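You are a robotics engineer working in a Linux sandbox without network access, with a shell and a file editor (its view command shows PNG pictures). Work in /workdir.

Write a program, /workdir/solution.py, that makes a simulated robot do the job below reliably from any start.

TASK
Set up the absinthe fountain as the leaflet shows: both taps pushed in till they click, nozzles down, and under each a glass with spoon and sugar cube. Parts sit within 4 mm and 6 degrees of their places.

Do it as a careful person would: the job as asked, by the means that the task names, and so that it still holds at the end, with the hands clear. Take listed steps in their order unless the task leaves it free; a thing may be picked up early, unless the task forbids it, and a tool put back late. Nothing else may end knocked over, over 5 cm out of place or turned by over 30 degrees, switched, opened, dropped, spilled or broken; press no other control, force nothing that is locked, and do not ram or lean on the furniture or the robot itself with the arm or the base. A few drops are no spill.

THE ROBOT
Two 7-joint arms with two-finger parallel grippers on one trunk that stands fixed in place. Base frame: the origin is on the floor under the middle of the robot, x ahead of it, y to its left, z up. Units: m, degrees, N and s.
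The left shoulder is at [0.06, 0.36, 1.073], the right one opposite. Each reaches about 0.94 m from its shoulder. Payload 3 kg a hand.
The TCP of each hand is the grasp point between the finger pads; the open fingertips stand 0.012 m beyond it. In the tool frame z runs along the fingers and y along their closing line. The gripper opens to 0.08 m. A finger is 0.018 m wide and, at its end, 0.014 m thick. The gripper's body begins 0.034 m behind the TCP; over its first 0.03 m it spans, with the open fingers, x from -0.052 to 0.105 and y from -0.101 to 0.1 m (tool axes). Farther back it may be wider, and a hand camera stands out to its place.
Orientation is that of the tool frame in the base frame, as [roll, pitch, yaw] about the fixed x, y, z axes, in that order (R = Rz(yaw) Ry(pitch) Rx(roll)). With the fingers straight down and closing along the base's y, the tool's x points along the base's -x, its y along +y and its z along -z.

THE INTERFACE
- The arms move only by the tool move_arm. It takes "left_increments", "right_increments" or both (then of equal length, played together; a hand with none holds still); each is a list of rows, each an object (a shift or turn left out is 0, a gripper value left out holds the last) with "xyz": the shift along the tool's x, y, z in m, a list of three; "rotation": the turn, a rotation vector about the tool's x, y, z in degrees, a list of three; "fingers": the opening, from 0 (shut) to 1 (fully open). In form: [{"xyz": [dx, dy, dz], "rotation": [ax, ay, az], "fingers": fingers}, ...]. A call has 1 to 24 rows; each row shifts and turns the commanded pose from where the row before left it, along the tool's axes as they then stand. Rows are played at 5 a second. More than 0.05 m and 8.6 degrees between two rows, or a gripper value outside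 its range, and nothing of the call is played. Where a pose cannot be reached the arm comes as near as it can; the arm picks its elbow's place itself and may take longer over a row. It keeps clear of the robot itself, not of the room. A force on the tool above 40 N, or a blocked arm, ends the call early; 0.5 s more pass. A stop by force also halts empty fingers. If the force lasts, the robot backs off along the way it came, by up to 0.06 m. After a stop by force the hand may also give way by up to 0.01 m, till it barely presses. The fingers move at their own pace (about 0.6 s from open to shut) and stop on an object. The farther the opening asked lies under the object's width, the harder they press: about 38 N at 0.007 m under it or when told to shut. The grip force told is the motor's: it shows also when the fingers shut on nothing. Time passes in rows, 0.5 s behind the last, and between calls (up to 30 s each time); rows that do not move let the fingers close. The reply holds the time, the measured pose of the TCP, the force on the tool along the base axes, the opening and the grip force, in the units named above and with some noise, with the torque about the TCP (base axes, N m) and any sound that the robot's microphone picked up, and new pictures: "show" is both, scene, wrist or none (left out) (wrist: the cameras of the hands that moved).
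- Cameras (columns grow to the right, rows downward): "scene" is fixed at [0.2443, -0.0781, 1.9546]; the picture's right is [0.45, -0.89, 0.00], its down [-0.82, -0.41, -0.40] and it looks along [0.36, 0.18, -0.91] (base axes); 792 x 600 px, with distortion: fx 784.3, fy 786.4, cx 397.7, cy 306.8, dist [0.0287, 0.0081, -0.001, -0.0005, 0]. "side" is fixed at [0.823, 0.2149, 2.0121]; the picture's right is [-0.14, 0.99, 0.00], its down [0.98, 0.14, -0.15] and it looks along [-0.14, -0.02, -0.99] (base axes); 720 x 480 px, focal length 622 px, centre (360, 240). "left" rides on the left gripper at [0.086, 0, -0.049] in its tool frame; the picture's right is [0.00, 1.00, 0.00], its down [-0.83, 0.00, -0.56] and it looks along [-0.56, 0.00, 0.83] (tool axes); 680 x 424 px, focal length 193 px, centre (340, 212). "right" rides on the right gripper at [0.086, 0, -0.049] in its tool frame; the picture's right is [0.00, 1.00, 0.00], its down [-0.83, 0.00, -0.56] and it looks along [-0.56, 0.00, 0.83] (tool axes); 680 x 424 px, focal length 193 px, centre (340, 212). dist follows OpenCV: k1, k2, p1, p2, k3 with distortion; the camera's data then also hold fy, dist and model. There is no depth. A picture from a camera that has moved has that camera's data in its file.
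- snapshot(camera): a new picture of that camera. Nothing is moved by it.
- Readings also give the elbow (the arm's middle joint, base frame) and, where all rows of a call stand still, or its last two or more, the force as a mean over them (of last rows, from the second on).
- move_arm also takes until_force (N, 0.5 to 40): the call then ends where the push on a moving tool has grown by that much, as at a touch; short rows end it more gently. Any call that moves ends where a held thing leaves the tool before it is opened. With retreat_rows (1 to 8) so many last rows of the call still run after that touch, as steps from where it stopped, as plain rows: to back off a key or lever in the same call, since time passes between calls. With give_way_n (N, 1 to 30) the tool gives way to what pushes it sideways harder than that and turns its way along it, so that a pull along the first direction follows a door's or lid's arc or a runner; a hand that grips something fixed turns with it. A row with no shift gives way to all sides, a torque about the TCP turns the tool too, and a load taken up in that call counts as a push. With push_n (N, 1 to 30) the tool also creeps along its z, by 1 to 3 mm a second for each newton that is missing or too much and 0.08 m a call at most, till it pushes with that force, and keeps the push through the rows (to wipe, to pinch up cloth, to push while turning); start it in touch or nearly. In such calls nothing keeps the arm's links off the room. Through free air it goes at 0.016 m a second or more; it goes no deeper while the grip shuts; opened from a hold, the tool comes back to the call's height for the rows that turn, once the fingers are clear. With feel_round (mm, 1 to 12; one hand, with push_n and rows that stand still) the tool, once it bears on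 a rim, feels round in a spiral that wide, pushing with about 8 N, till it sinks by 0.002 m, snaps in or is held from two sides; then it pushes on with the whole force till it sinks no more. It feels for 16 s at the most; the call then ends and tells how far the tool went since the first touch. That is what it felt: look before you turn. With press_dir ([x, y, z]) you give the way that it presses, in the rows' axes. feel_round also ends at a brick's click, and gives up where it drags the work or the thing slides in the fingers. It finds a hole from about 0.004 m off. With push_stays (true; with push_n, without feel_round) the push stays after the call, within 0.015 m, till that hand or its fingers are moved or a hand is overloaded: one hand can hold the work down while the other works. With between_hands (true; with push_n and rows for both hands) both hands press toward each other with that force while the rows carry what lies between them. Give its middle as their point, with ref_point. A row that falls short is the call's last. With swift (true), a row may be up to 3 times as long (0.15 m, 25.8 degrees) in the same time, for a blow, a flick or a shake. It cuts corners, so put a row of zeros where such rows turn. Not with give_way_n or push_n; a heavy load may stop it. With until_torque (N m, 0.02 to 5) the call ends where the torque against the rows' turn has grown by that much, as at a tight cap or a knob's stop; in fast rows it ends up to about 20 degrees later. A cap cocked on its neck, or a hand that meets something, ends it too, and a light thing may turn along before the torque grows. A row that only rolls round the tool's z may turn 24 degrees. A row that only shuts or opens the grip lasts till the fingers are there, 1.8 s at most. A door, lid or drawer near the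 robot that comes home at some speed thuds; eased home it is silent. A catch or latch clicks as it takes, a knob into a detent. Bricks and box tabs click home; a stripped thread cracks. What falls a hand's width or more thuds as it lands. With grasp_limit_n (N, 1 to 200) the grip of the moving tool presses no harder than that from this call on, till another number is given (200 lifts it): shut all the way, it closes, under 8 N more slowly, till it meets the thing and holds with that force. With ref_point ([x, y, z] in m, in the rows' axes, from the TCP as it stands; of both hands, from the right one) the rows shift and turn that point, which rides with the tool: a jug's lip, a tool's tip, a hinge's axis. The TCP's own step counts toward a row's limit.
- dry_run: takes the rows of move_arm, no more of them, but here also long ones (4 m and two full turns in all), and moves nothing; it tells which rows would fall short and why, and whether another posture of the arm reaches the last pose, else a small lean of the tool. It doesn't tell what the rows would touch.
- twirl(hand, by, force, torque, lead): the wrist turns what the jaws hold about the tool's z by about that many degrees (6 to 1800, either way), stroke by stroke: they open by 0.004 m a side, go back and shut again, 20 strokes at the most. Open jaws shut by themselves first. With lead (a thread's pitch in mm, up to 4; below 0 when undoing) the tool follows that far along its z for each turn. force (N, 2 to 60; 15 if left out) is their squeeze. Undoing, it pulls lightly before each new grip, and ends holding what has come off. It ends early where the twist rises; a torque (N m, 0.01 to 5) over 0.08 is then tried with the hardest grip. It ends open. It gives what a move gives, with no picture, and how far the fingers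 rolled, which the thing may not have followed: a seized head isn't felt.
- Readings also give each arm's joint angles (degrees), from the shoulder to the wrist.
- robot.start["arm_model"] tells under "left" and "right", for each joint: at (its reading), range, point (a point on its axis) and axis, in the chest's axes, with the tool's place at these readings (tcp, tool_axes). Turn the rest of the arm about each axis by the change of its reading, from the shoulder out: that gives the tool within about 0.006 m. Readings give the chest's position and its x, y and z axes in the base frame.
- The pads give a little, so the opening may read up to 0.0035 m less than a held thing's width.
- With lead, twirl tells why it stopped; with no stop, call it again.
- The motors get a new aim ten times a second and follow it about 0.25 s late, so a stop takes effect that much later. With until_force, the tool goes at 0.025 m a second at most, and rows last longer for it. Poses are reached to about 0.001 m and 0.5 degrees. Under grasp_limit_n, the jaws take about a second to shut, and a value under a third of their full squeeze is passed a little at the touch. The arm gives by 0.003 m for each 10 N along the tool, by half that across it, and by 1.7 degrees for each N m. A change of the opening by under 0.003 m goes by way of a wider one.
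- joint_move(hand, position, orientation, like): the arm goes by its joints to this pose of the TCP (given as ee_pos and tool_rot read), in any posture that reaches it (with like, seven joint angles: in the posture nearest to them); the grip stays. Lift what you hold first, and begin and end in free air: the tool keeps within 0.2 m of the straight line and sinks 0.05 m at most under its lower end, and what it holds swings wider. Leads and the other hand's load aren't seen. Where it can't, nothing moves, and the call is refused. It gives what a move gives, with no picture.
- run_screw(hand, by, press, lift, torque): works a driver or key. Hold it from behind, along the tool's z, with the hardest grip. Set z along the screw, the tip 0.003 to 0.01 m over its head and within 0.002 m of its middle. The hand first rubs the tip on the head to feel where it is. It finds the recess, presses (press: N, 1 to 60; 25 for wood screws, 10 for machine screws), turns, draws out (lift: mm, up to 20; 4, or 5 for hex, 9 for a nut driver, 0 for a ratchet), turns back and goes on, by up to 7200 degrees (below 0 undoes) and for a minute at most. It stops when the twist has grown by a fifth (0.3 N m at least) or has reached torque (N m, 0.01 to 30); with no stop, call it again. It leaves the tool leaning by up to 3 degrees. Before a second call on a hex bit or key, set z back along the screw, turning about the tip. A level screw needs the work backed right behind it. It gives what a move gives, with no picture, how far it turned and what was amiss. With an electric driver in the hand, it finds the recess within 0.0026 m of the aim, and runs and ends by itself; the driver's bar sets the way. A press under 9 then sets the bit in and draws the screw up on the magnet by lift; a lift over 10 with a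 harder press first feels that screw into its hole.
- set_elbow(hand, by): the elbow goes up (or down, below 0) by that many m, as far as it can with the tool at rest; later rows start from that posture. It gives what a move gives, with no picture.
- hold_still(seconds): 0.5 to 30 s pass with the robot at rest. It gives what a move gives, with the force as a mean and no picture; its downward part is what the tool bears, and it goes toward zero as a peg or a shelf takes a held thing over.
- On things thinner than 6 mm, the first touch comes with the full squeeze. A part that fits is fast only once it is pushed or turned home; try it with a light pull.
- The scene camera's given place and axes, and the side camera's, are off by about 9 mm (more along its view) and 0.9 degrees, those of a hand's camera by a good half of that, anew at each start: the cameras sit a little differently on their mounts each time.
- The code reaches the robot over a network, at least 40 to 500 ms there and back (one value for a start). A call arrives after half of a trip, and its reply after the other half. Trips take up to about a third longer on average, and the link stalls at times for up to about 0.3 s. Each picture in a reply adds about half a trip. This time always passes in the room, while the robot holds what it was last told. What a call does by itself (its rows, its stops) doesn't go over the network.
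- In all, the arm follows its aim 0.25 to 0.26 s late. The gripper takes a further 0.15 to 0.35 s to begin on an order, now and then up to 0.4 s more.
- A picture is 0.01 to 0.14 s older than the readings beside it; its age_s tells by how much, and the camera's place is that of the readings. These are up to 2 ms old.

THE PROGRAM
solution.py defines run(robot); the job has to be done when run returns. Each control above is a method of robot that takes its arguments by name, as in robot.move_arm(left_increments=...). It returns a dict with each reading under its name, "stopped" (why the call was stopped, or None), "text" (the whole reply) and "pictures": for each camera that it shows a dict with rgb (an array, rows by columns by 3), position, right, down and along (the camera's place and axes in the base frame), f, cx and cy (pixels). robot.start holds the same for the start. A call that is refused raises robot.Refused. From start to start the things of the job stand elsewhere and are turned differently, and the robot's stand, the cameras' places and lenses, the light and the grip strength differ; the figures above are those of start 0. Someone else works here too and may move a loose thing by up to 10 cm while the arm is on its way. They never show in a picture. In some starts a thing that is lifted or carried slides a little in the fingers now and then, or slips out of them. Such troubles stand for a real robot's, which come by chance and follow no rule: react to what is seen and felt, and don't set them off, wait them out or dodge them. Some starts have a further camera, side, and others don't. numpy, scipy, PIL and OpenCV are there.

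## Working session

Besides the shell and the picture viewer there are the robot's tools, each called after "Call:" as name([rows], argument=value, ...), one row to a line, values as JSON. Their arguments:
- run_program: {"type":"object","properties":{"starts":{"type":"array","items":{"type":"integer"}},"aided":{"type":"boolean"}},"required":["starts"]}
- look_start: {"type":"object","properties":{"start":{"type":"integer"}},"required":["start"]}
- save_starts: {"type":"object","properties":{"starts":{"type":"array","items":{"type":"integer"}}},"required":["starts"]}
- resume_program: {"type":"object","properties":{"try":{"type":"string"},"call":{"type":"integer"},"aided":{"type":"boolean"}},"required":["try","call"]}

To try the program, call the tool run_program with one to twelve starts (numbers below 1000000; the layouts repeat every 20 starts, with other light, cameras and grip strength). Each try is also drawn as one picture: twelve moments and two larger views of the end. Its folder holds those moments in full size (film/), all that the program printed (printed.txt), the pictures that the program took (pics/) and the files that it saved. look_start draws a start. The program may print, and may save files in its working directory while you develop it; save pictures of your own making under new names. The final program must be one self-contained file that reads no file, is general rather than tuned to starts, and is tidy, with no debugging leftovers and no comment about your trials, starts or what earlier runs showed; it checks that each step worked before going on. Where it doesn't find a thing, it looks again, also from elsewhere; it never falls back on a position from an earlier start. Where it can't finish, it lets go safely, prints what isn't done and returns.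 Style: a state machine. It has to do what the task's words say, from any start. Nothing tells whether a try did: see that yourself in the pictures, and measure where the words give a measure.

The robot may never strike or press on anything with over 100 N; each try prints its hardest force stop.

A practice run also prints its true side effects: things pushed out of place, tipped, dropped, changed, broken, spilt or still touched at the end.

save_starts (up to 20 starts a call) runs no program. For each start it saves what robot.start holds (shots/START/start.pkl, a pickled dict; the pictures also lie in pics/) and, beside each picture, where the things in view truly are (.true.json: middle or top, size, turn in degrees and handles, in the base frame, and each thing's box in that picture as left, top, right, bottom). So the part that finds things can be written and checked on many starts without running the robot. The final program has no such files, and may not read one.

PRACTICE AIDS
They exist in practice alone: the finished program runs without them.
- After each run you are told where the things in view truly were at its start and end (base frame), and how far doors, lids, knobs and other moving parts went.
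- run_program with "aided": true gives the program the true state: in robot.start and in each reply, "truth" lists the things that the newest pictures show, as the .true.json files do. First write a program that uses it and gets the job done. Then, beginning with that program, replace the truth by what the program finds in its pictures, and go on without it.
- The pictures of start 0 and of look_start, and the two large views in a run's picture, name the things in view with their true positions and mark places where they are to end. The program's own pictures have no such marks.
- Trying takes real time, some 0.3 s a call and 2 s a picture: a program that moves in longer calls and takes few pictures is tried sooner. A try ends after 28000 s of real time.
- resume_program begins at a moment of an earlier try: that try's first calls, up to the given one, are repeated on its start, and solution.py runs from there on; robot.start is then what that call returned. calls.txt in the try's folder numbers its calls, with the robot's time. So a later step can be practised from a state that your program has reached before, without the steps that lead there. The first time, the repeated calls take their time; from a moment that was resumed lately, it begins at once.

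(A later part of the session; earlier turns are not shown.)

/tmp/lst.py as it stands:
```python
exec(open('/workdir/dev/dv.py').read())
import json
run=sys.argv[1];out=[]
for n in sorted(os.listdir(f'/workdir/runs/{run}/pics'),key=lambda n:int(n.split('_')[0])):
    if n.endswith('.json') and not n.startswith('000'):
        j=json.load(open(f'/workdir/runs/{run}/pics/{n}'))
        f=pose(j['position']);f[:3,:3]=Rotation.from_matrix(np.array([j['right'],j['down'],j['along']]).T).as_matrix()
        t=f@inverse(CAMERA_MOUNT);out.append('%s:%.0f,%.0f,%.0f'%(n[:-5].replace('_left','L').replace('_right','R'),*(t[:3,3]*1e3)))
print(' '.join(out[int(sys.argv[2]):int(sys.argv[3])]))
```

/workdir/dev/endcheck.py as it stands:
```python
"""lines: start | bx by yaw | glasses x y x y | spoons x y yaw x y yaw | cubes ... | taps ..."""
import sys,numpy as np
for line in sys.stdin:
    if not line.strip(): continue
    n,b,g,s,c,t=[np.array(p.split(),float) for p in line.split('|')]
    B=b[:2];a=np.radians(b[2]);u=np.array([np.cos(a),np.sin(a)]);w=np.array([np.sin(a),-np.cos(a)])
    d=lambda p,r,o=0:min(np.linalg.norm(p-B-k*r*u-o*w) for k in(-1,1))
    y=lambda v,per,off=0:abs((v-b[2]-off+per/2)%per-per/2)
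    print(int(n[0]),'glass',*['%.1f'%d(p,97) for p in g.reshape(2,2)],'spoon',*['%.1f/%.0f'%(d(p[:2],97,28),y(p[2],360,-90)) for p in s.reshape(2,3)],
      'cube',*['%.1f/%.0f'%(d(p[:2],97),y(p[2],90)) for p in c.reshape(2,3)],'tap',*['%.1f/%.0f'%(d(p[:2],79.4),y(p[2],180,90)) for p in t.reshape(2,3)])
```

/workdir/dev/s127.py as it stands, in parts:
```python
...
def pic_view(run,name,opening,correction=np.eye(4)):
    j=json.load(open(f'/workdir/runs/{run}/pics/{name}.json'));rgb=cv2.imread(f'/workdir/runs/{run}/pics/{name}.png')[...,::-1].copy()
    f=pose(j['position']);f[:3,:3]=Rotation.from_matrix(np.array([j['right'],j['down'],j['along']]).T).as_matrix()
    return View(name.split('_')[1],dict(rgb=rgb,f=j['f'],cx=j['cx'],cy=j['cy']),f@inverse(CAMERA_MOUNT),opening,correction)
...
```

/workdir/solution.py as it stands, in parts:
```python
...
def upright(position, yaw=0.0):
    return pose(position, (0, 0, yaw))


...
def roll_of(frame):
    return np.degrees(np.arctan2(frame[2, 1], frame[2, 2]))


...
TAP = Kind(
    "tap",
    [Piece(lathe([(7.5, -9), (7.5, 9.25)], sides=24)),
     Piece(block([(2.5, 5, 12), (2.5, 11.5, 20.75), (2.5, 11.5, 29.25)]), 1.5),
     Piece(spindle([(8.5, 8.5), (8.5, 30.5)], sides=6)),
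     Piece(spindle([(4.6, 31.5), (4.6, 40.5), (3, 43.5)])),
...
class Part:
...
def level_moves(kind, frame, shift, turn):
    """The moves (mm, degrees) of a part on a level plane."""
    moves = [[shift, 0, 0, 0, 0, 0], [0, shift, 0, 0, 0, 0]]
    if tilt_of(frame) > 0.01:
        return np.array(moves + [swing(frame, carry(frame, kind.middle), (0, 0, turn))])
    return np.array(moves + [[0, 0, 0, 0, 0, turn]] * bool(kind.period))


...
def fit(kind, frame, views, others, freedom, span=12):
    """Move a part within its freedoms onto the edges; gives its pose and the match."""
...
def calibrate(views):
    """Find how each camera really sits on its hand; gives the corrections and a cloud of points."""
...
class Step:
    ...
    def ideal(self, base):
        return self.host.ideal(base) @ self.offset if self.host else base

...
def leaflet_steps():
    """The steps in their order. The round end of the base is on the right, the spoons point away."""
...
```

Call:
run_program(starts=[140,141,142,143,144,145,146,147])

```text
start 140: the program ran to its end; ended at 885 s after 555 calls; force stops 0; side effects: none; picture: runs/046_start140/film.png
truly, at the start (base frame, m): fountain base middle [0.762, 0.231, 0.76], turned -95.0 degrees; fountain stem middle [0.896, 0.593, 0.812], turned 95.0 degrees; fountain globe middle [0.755, 0.482, 0.807], turned -126.0 degrees; ice basket middle [0.625, 0.391, 0.778], turned -50.0 degrees; fountain lid middle [0.735, 0.641, 0.761], turned -140.0 degrees; absinthe glass middle [0.84, -0.005, 0.789], turned 127.0 degrees; absinthe spoon middle [0.592, -0.004, 0.758], turned -166.0 degrees; sugar cube middle [0.786, -0.123, 0.748], turned -98.0 degrees; absinthe glass middle [0.891, -0.174, 0.789], turned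 45.0 degrees; absinthe spoon middle [0.608, -0.068, 0.758], turned -166.0 degrees; sugar cube middle [0.569, -0.207, 0.748], turned -106.0 degrees; fountain tap middle [0.626, 0.228, 0.776], turned -93.0 degrees; fountain tap middle [0.62, 0.128, 0.776], turned -93.0 degrees; spoon rest middle [0.611, -0.033, 0.748], turned -76.0 degrees; sugar dish middle [0.642, -0.165, 0.744], turned 9.0 degrees; tap block middle [0.623, 0.178, 0.753], turned -93.0 degrees
truly, at the end (base frame, m): fountain base middle [0.762, 0.231, 0.76], turned -95.0 degrees; fountain stem middle [0.763, 0.231, 0.828], turned 85.0 degrees; fountain globe middle [0.763, 0.23, 0.948], turned -95.0 degrees; ice basket middle [0.763, 0.231, 0.989], turned -54.0 degrees; fountain lid middle [0.763, 0.231, 1.041], turned -144.0 degrees; absinthe glass middle [0.771, 0.327, 0.805], turned 78.0 degrees; absinthe spoon middle [0.741, 0.329, 0.856], turned 175.0 degrees; sugar cube middle [0.754, 0.135, 0.865], turned -95.0 degrees; absinthe glass middle [0.755, 0.134, 0.805], turned 55.0 degrees; absinthe spoon middle [0.725, 0.136, 0.856], turned 175.0 degrees; sugar cube middle [0.771, 0.326, 0.865], turned -95.0 degrees; fountain tap middle [0.769, 0.309, 0.939], turned 175.0 degrees; fountain tap middle [0.756, 0.151, 0.939], turned -5.0 degrees; tap block middle [0.623, 0.178, 0.753], turned -93.0 degrees; sugar dish middle [0.642, -0.165, 0.744], turned 9.0 degrees; back bar lamp switch rocker middle [0.57, 0.735, 1.193], turned to 7.0 degrees (shut -7.0, open 7.0)
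truly, parts that move: back bar lamp switch rocker turns from -7 (shut) to 7 (open) degrees: 7 at the start, 7 to 7 on the way, 7 at the end
The right spoon does not sit true.
The fountain is set up.

start 141: the program ran to its end; ended at 1020 s after 658 calls; force stops 0; side effects: none; picture: runs/046_start141/film.png
truly, at the start (base frame, m): fountain base middle [0.764, 0.102, 0.76], turned -76.0 degrees; fountain stem middle [0.779, 0.366, 0.812], turned 116.0 degrees; fountain globe middle [0.57, 0.301, 0.807], turned -30.0 degrees; ice basket middle [0.592, 0.437, 0.778], turned 151.0 degrees; fountain lid middle [0.761, 0.483, 0.761], turned -25.0 degrees; absinthe glass middle [0.883, -0.352, 0.789], turned -177.0 degrees; absinthe spoon middle [0.607, -0.104, 0.758], turned -177.0 degrees; sugar cube middle [0.897, -0.089, 0.748], turned 3.0 degrees; absinthe glass middle [0.779, -0.241, 0.789], turned -112.0 degrees; absinthe spoon middle [0.611, -0.17, 0.758], turned -177.0 degrees; sugar cube middle [0.781, -0.171, 0.748], turned -55.0 degrees; fountain tap middle [0.577, 0.145, 0.776], turned -75.0 degrees; fountain tap middle [0.603, 0.048, 0.776], turned -75.0 degrees; spoon rest middle [0.62, -0.136, 0.748], turned -87.0 degrees; sugar dish middle [0.66, -0.285, 0.744], turned 0.0 degrees; tap block middle [0.59, 0.096, 0.753], turned -75.0 degrees
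truly, at the end (base frame, m): fountain base middle [0.765, 0.101, 0.76], turned -90.0 degrees; fountain stem middle [0.765, 0.102, 0.828], turned 91.0 degrees; fountain globe middle [0.765, 0.102, 0.948], turned -89.0 degrees; ice basket middle [0.765, 0.101, 0.989], turned 153.0 degrees; fountain lid middle [0.765, 0.102, 1.041], turned -23.0 degrees; absinthe glass middle [0.764, 0.198, 0.805], turned -177.0 degrees; absinthe spoon middle [0.738, 0.004, 0.856], turned -179.0 degrees; sugar cube middle [0.765, 0.196, 0.865], turned 1.0 degrees; absinthe glass middle [0.766, 0.006, 0.805], turned -114.0 degrees; absinthe spoon middle [0.737, 0.197, 0.856], turned -180.0 degrees; sugar cube middle [0.766, 0.006, 0.865], turned 0.0 degrees; fountain tap middle [0.764, 0.181, 0.939], turned -179.0 degrees; fountain tap middle [0.766, 0.022, 0.939], turned 1.0 degrees; back bar lamp switch rocker middle [0.57, 0.585, 1.193], turned to 7.0 degrees (shut -7.0, open 7.0); sugar dish middle [0.66, -0.285, 0.744], turned 0.0 degrees; tap block middle [0.59, 0.096, 0.753], turned -75.0 degrees
truly, parts that move: back bar lamp switch rocker turns from -7 (shut) to 7 (open) degrees: 7 at the start, 7 to 7 on the way, 7 at the end
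The right spoon does not sit true.
The fountain is set up.

start 142: the program ran to its end; ended at 1078 s after 555 calls; force stops 0; side effects: none; picture: runs/046_start142/film.png
truly, at the start (base frame, m): fountain base middle [0.782, 0.225, 0.76], turned -90.0 degrees; fountain stem middle [0.577, 0.485, 0.812], turned 43.0 degrees; fountain globe middle [0.704, 0.452, 0.807], turned -168.0 degrees; ice basket middle [0.664, 0.587, 0.778], turned -65.0 degrees; fountain lid middle [0.809, 0.57, 0.761], turned -132.0 degrees; absinthe glass middle [0.791, -0.011, 0.789], turned 100.0 degrees; absinthe spoon middle [0.575, 0.066, 0.758], turned 177.0 degrees; sugar cube middle [0.679, 0.21, 0.748], turned -95.0 degrees; absinthe glass middle [0.791, -0.102, 0.789], turned 120.0 degrees; absinthe spoon middle [0.572, 0.0, 0.758], turned 177.0 degrees; sugar cube middle [0.689, -0.06, 0.748], turned -175.0 degrees; fountain tap middle [0.597, 0.302, 0.776], turned -89.0 degrees; fountain tap middle [0.598, 0.202, 0.776], turned -89.0 degrees; spoon rest middle [0.584, 0.033, 0.748], turned -93.0 degrees; sugar dish middle [0.66, -0.135, 0.744], turned 0.0 degrees; back bar lamp switch rocker middle [0.57, 0.735, 1.193], turned to 7.0 degrees (shut -7.0, open 7.0)
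truly, at the end (base frame, m): fountain base middle [0.79, 0.279, 0.76], turned -90.0 degrees; fountain stem middle [0.79, 0.279, 0.828], turned 90.0 degrees; fountain globe middle [0.79, 0.279, 0.948], turned -90.0 degrees; ice basket middle [0.79, 0.278, 0.989], turned -67.0 degrees; fountain lid middle [0.79, 0.277, 1.041], turned -131.0 degrees; absinthe glass middle [0.791, 0.184, 0.805], turned 130.0 degrees; absinthe spoon middle [0.763, 0.182, 0.856], turned 180.0 degrees; sugar cube middle [0.791, 0.376, 0.865], turned -90.0 degrees; absinthe glass middle [0.792, 0.376, 0.805], turned 120.0 degrees; absinthe spoon middle [0.762, 0.377, 0.856], turned 180.0 degrees; sugar cube middle [0.79, 0.182, 0.865], turned -90.0 degrees; fountain tap middle [0.79, 0.358, 0.939], turned -180.0 degrees; fountain tap middle [0.79, 0.2, 0.939], turned 0.0 degrees; tap block middle [0.598, 0.252, 0.753], turned -89.0 degrees; back bar lamp switch rocker middle [0.57, 0.735, 1.193], turned to 7.0 degrees (shut -7.0, open 7.0)
truly, parts that move: back bar lamp switch rocker turns from -7 (shut) to 7 (open) degrees: 7 at the start, 7 to 7 on the way, 7 at the end
The base is no longer where it was.
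The fountain is set up.

start 143: the program ran to its end; ended at 904 s after 547 calls; force stops 0; side effects: none; picture: runs/046_start143/film.png
truly, at the start (base frame, m): fountain base middle [0.732, 0.22, 0.76], turned -86.0 degrees; fountain stem middle [0.672, 0.431, 0.812], turned -71.0 degrees; fountain globe middle [0.793, 0.467, 0.807], turned 28.0 degrees; ice basket middle [0.707, 0.665, 0.778], turned 7.0 degrees; fountain lid middle [0.924, 0.548, 0.761], turned 1.0 degrees; absinthe glass middle [0.609, -0.222, 0.789], turned 67.0 degrees; absinthe spoon middle [0.603, 0.014, 0.758], turned 175.0 degrees; sugar cube middle [0.848, 0.246, 0.748], turned 98.0 degrees; absinthe glass middle [0.774, -0.048, 0.789], turned -2.0 degrees; absinthe spoon middle [0.597, -0.052, 0.758], turned 175.0 degrees; sugar cube middle [0.555, -0.111, 0.748], turned 172.0 degrees; fountain tap middle [0.586, 0.212, 0.776], turned -82.0 degrees; fountain tap middle [0.6, 0.113, 0.776], turned -82.0 degrees; spoon rest middle [0.611, -0.02, 0.748], turned -95.0 degrees; tap block middle [0.594, 0.163, 0.753], turned -82.0 degrees; sugar dish middle [0.66, -0.135, 0.744], turned 0.0 degrees
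truly, at the end (base frame, m): fountain base middle [0.732, 0.22, 0.76], turned -86.0 degrees; fountain stem middle [0.731, 0.22, 0.828], turned -86.0 degrees; fountain globe middle [0.732, 0.219, 0.948], turned 95.0 degrees; ice basket middle [0.732, 0.219, 0.989], turned 11.0 degrees; fountain lid middle [0.732, 0.22, 1.041], turned 5.0 degrees; absinthe glass middle [0.725, 0.315, 0.805], turned 71.0 degrees; absinthe spoon middle [0.696, 0.312, 0.856], turned -176.0 degrees; sugar cube middle [0.74, 0.121, 0.865], turned 95.0 degrees; absinthe glass middle [0.738, 0.125, 0.805], turned 2.0 degrees; absinthe spoon middle [0.711, 0.119, 0.856], turned -176.0 degrees; sugar cube middle [0.724, 0.314, 0.865], turned 95.0 degrees; fountain tap middle [0.725, 0.298, 0.939], turned -175.0 degrees; fountain tap middle [0.738, 0.14, 0.939], turned 5.0 degrees; tap block middle [0.594, 0.163, 0.753], turned -82.0 degrees; back bar lamp switch rocker middle [0.57, 0.735, 1.193], turned to 7.0 degrees (shut -7.0, open 7.0)
truly, parts that move: back bar lamp switch rocker turns from -7 (shut) to 7 (open) degrees: 7 at the start, 7 to 7 on the way, 7 at the end
The fountain is set up.

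start 144: the program ran to its end; ended at 1014 s after 639 calls; force stops 0; side effects: none; picture: runs/046_start144/film.png
truly, at the start (base frame, m): fountain base middle [0.75, 0.165, 0.76], turned -91.0 degrees; fountain stem middle [0.57, 0.392, 0.812], turned -131.0 degrees; fountain globe middle [0.695, 0.438, 0.807], turned 50.0 degrees; ice basket middle [0.619, 0.583, 0.778], turned 26.0 degrees; fountain lid middle [0.795, 0.572, 0.761], turned -140.0 degrees; absinthe glass middle [0.727, -0.273, 0.789], turned 125.0 degrees; absinthe spoon middle [0.742, -0.034, 0.758], turned -170.0 degrees; sugar cube middle [0.593, -0.032, 0.748], turned 154.0 degrees; absinthe glass middle [0.881, -0.157, 0.789], turned -81.0 degrees; absinthe spoon middle [0.754, -0.099, 0.758], turned -170.0 degrees; sugar cube middle [0.849, 0.087, 0.748], turned -151.0 degrees; fountain tap middle [0.594, 0.215, 0.776], turned -89.0 degrees; fountain tap middle [0.596, 0.115, 0.776], turned -89.0 degrees; tap block middle [0.595, 0.165, 0.753], turned -89.0 degrees; back bar lamp switch rocker middle [0.57, 0.685, 1.193], turned to 7.0 degrees (shut -7.0, open 7.0)
truly, at the end (base frame, m): fountain base middle [0.75, 0.165, 0.76], turned -91.0 degrees; fountain stem middle [0.75, 0.165, 0.828], turned -91.0 degrees; fountain globe middle [0.75, 0.165, 0.948], turned 88.0 degrees; ice basket middle [0.75, 0.165, 0.989], turned 25.0 degrees; fountain lid middle [0.749, 0.164, 1.041], turned -140.0 degrees; absinthe glass middle [0.753, 0.261, 0.805], turned 120.0 degrees; absinthe spoon middle [0.724, 0.261, 0.856], turned 179.0 degrees; sugar cube middle [0.752, 0.262, 0.865], turned 88.0 degrees; absinthe glass middle [0.75, 0.069, 0.805], turned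 -83.0 degrees; absinthe spoon middle [0.719, 0.069, 0.856], turned 179.0 degrees; sugar cube middle [0.747, 0.069, 0.865], turned 179.0 degrees; fountain tap middle [0.752, 0.245, 0.939], turned 178.0 degrees; fountain tap middle [0.748, 0.086, 0.939], turned -2.0 degrees; back bar lamp switch rocker middle [0.57, 0.685, 1.193], turned to 7.0 degrees (shut -7.0, open 7.0); tap block middle [0.595, 0.165, 0.753], turned -90.0 degrees; sugar dish middle [0.66, -0.185, 0.744], turned 0.0 degrees
truly, parts that move: back bar lamp switch rocker turns from -7 (shut) to 7 (open) degrees: 7 at the start, 7 to 7 on the way, 7 at the end
Setback in CARRY: the left hand did not get through (stopped in row 9 (left hand): the held thing left the tool; the commanded pose is now the measured one).
The fountain is set up.

start 145: the program ran to its end; ended at 1020 s after 569 calls; force stops 0; side effects: none; picture: runs/046_start145/film.png
truly, at the start (base frame, m): fountain base middle [0.746, 0.105, 0.76], turned -90.0 degrees; fountain stem middle [0.535, 0.281, 0.812], turned -100.0 degrees; fountain globe middle [0.788, 0.397, 0.807], turned -28.0 degrees; ice basket middle [0.617, 0.447, 0.778], turned -160.0 degrees; fountain lid middle [0.776, 0.518, 0.761], turned 105.0 degrees; absinthe glass middle [0.841, -0.11, 0.789], turned 3.0 degrees; absinthe spoon middle [0.716, -0.091, 0.758], turned -178.0 degrees; sugar cube middle [0.793, -0.215, 0.748], turned 4.0 degrees; absinthe glass middle [0.898, -0.202, 0.789], turned -129.0 degrees; absinthe spoon middle [0.718, -0.157, 0.758], turned -178.0 degrees; sugar cube middle [0.847, -0.051, 0.748], turned 56.0 degrees; fountain tap middle [0.572, 0.114, 0.776], turned -73.0 degrees; fountain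 tap middle [0.601, 0.018, 0.776], turned -73.0 degrees; sugar dish middle [0.66, -0.235, 0.744], turned 0.0 degrees; spoon rest middle [0.728, -0.124, 0.748], turned -88.0 degrees; back bar lamp switch rocker middle [0.57, 0.635, 1.193], turned to 7.0 degrees (shut -7.0, open 7.0)
truly, at the end (base frame, m): fountain base middle [0.746, 0.105, 0.76], turned -90.0 degrees; fountain stem middle [0.746, 0.105, 0.828], turned -90.0 degrees; fountain globe middle [0.747, 0.105, 0.948], turned -90.0 degrees; ice basket middle [0.747, 0.106, 0.989], turned -160.0 degrees; fountain lid middle [0.746, 0.106, 1.041], turned 105.0 degrees; absinthe glass middle [0.748, 0.009, 0.805], turned 3.0 degrees; absinthe spoon middle [0.718, 0.009, 0.856], turned 180.0 degrees; sugar cube middle [0.747, 0.009, 0.865], turned 0.0 degrees; absinthe glass middle [0.747, 0.201, 0.805], turned -129.0 degrees; absinthe spoon middle [0.718, 0.201, 0.856], turned 180.0 degrees; sugar cube middle [0.747, 0.2, 0.865], turned 1.0 degrees; fountain tap middle [0.746, 0.184, 0.939], turned -180.0 degrees; fountain tap middle [0.747, 0.026, 0.939], turned 0.0 degrees; back bar lamp switch rocker middle [0.57, 0.635, 1.193], turned to 7.0 degrees (shut -7.0, open 7.0); sugar dish middle [0.66, -0.235, 0.744], turned 0.0 degrees
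truly, parts that move: back bar lamp switch rocker turns from -7 (shut) to 7 (open) degrees: 7 at the start, 7 to 7 on the way, 7 at the end
The fountain is set up.

start 146: the program ran to its end; ended at 1217 s after 775 calls; force stops 0; side effects: none; picture: runs/046_start146/film.png
truly, at the start (base frame, m): fountain base middle [0.816, 0.085, 0.76], turned 84.0 degrees; fountain stem middle [0.587, 0.43, 0.812], turned 14.0 degrees; fountain globe middle [0.763, 0.372, 0.807], turned -78.0 degrees; ice basket middle [0.59, 0.243, 0.778], turned 14.0 degrees; fountain lid middle [0.816, 0.528, 0.761], turned 23.0 degrees; absinthe glass middle [0.876, -0.339, 0.789], turned -25.0 degrees; absinthe spoon middle [0.644, -0.06, 0.758], turned -173.0 degrees; sugar cube middle [0.878, -0.114, 0.748], turned -12.0 degrees; absinthe glass middle [0.793, -0.206, 0.789], turned -8.0 degrees; absinthe spoon middle [0.652, -0.126, 0.758], turned -173.0 degrees; sugar cube middle [0.67, 0.074, 0.748], turned 78.0 degrees; fountain tap middle [0.578, 0.137, 0.776], turned -82.0 degrees; fountain tap middle [0.592, 0.038, 0.776], turned -82.0 degrees; spoon rest middle [0.659, -0.091, 0.748], turned -83.0 degrees; tap block middle [0.585, 0.087, 0.753], turned -82.0 degrees; sugar dish middle [0.66, -0.285, 0.744], turned 0.0 degrees
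truly, at the end (base frame, m): fountain base middle [0.786, 0.086, 0.76], turned -90.0 degrees; fountain stem middle [0.786, 0.086, 0.828], turned 91.0 degrees; fountain globe middle [0.787, 0.086, 0.948], turned -89.0 degrees; ice basket middle [0.786, 0.086, 0.989], turned 15.0 degrees; fountain lid middle [0.786, 0.086, 1.041], turned -21.0 degrees; absinthe glass middle [0.785, 0.182, 0.805], turned -24.0 degrees; absinthe spoon middle [0.757, 0.183, 0.856], turned -180.0 degrees; sugar cube middle [0.787, -0.01, 0.865], turned -1.0 degrees; absinthe glass middle [0.786, -0.009, 0.805], turned -9.0 degrees; absinthe spoon middle [0.755, -0.011, 0.856], turned 180.0 degrees; sugar cube middle [0.785, 0.184, 0.865], turned 90.0 degrees; fountain tap middle [0.786, 0.166, 0.939], turned -179.0 degrees; fountain tap middle [0.787, 0.007, 0.939], turned 1.0 degrees; back bar lamp switch rocker middle [0.57, 0.585, 1.193], turned to 7.0 degrees (shut -7.0, open 7.0); sugar dish middle [0.66, -0.285, 0.744], turned 0.0 degrees; tap block middle [0.585, 0.088, 0.753], turned -82.0 degrees
truly, parts that move: back bar lamp switch rocker turns from -7 (shut) to 7 (open) degrees: 7 at the start, 7 to 7 on the way, 7 at the end
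The right cube does not sit true.
The left spoon is no longer in its place.
The fountain is set up.

start 147: the program ran to its end; ended at 1010 s after 606 calls; force stops 0; side effects: none; picture: runs/046_start147/film.png
truly, at the start (base frame, m): fountain base middle [0.794, 0.252, 0.76], turned -91.0 degrees; fountain stem middle [0.831, 0.639, 0.812], turned -39.0 degrees; fountain globe middle [0.769, 0.492, 0.807], turned 111.0 degrees; ice basket middle [0.62, 0.435, 0.778], turned 122.0 degrees; fountain lid middle [0.638, 0.61, 0.761], turned -64.0 degrees; absinthe glass middle [0.806, -0.114, 0.789], turned -50.0 degrees; absinthe spoon middle [0.589, 0.102, 0.758], turned 167.0 degrees; sugar cube middle [0.552, -0.071, 0.748], turned -86.0 degrees; absinthe glass middle [0.831, -0.011, 0.789], turned -90.0 degrees; absinthe spoon middle [0.574, 0.038, 0.758], turned 167.0 degrees; sugar cube middle [0.702, 0.012, 0.748], turned 13.0 degrees; fountain tap middle [0.602, 0.312, 0.776], turned -79.0 degrees; fountain tap middle [0.62, 0.213, 0.776], turned -79.0 degrees; sugar dish middle [0.66, -0.085, 0.744], turned 0.0 degrees; tap block middle [0.611, 0.263, 0.753], turned -79.0 degrees; spoon rest middle [0.593, 0.067, 0.748], turned -103.0 degrees
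truly, at the end (base frame, m): fountain base middle [0.781, 0.267, 0.76], turned -96.0 degrees; fountain stem middle [0.781, 0.267, 0.828], turned -96.0 degrees; fountain globe middle [0.78, 0.267, 0.948], turned 85.0 degrees; ice basket middle [0.78, 0.266, 0.989], turned 118.0 degrees; fountain lid middle [0.78, 0.266, 1.041], turned -69.0 degrees; absinthe glass middle [0.773, 0.171, 0.805], turned -55.0 degrees; absinthe spoon middle [0.745, 0.173, 0.856], turned 174.0 degrees; sugar cube middle [0.772, 0.168, 0.865], turned -6.0 degrees; absinthe glass middle [0.79, 0.363, 0.805], turned -96.0 degrees; absinthe spoon middle [0.76, 0.366, 0.856], turned 175.0 degrees; sugar cube middle [0.79, 0.363, 0.865], turned -5.0 degrees; fountain tap middle [0.788, 0.346, 0.939], turned 175.0 degrees; fountain tap middle [0.773, 0.188, 0.939], turned -5.0 degrees; tap block middle [0.611, 0.263, 0.753], turned -79.0 degrees
truly, parts that move: back bar lamp switch rocker turns from -7 (shut) to 7 (open) degrees: 7 at the start, 7 to 7 on the way, 7 at the end
The globe is no longer where it was.
The fountain is set up.
```

```bash
cd /workdir; cp solution.py dev/solution_046.py; cat > /tmp/e046.txt <<'EOF'
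140|762 231 -95|771 327 755 134|741 329 175 725 136 175|754 135 -95 771 326 -95|769 309 175 756 151 -5
141|765 101 -90|764 198 766 6|738 4 -179 737 197 -180|765 196 1 766 6 0|764 181 -179 766 22 1
142|790 279 -90|791 184 792 376|763 182 180 762 377 180|791 376 -90 790 182 -90|790 358 -180 790 200 0
143|732 220 -86|725 315 738 125|696 312 -176 711 119 -176|740 121 95 724 314 95|725 298 -175 738 140 5
144|750 165 -91|753 261 750 69|724 261 179 719 69 179|752 262 88 747 69 179|752 245 178 748 86 -2
145|746 105 -90|748 9 747 201|718 9 180 718 201 180|747 9 0 747 200 1|746 184 -180 747 26 0
146|786 86 -90|785 182 786 -9|757 183 -180 755 -11 180|787 -10 -1 785 184 90|786 166 -179 787 7 1
147|781 267 -96|773 171 790 363|745 173 174 760 366 175|772 168 -6 790 363 -5|788 346 175 773 188 -5
EOF
python dev/endcheck.py < /tmp/e046.txt
cat > dev/rollcheck.py <<'EOF'
"""roll of both taps in the last pictures of a run; lines as for endcheck"""
exec(open('/workdir/dev/s127.py').read())
for line in open(sys.argv[2]):
    n,b,g,s,c,t=[np.array(p.split(),float) for p in line.split('|')]
    run='%s_start%d'%(sys.argv[1],n[0])
    names=[x[:-4] for x in sorted(os.listdir(f'/workdir/runs/{run}/pics'),key=lambda n:int(n.split('_')[0])) if x.endswith('.png') and not x.startswith('000')]
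    C,_=calibrate([pic_view(run,x,.08) for x in names[:14]])
    S=leaflet_steps();base=upright((b[0]/1e3,b[1]/1e3,.74),b[2]);parts=[Part(s.kind,s.ideal(base),True) for s in S]
    W=[pic_view(run,x,.032,C[x.split('_')[1]]) for x in names[-4:]];out=[]
    for tap in parts[-2:]:
        fr=level_moves(TAP,tap.frame,4,6);fr[2]=np.r_[0,0,0,12*tap.frame[:3,0]]
        f,m=fit(TAP,tap.frame,W,[p for p in parts if p is not tap],fr);out.append('roll %.1f m%.2f'%(roll_of(f),m))
    print(run,*out,flush=True)
EOF
(python dev/rollcheck.py 046 /tmp/e046.txt > /tmp/r046.txt 2>&1 &); python /tmp/lst.py 046_start146 75 200
```

```text
140 glass 0.8 1.5 spoon 1.9/0 1.0/0 cube 0.8/0 1.7/0 tap 1.1/0 1.3/0
141 glass 1.0 2.2 spoon 1.0/1 1.0/0 cube 2.0/1 2.2/0 tap 1.2/1 1.1/1
142 glass 2.2 2.0 spoon 1.0/0 1.0/0 cube 1.0/0 0.0/0 tap 0.4/0 0.4/0
143 glass 1.8 1.9 spoon 3.1/0 2.3/0 cube 2.6/1 3.0/1 tap 1.9/1 0.9/1
144 glass 1.6 2.0 spoon 1.5/0 1.4/0 cube 0.3/1 1.6/0 tap 0.9/1 0.7/1
145 glass 2.2 1.4 spoon 1.0/0 1.0/0 cube 1.4/0 2.2/1 tap 0.4/0 1.1/0
146 glass 1.4 2.0 spoon 1.0/0 3.0/0 cube 1.4/1 1.4/0 tap 0.6/1 1.1/1
147 glass 2.2 1.2 spoon 2.0/0 3.3/1 cube 2.8/0 1.2/1 tap 1.3/1 0.3/1
408L:597,-133,821 410L:638,-133,822 423L:598,-133,762 426L:702,-11,874 428L:702,-51,874 438L:703,-11,908 440L:702,-10,948 449R:879,-114,823 451R:903,-92,845 461R:880,-113,763 465R:786,-11,891 467R:786,-50,891 475R:787,-11,879 477R:788,-44,919 479R:827,-44,919 485R:775,-19,1046 488R:697,-63,1060 491R:683,-11,1060 502R:784,-4,941 504R:743,-3,942 514R:786,-5,880 518R:788,-11,892 520R:827,-12,894 528R:788,-12,880 530R:787,-38,927 532R:759,-10,926 542L:671,73,822 544L:642,45,823 554L:669,74,762 558L:580,-138,775 565L:583,-138,762 567L:555,-138,807 570L:556,-99,807 577L:583,-139,818 579L:554,-167,817 591L:584,-138,758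 596L:785,184,889 599L:826,183,888 607L:788,183,874 609L:788,201,924 611L:760,172,926 619R:591,38,843 621R:619,64,844 632R:590,38,783 636R:788,-16,947 638R:760,-16,975 641R:811,-38,971 647R:789,-10,946 653R:790,6,947 656R:789,-11,997 658R:762,17,996 667L:577,135,843 669L:604,164,843 679L:576,137,782 682L:784,186,946 684L:813,187,975 687L:756,186,974 693L:784,180,946 699L:786,163,948 703L:785,176,998 705L:758,148,998 709L:775,190,1075 712L:776,176,1075 716L:774,-4,1074 721R:775,-19,1075 726L:697,233,1057 728L:758,197,1093 732L:811,225,1026 742L:706,182,920 744L:706,212,949 755L:707,182,861 758L:704,182,875 760L:703,182,915 769L:695,182,915 771L:723,209,915 780L:788,182,934 782L:789,222,934 794L:783,184,874 797L:787,181,887 799L:788,208,913 807L:786,183,874 809L:786,221,907 811L:757,221,935 817L:773,191,1075 820L:773,177,1075 824L:774,-5,1074 830R:775,-19,1075
```

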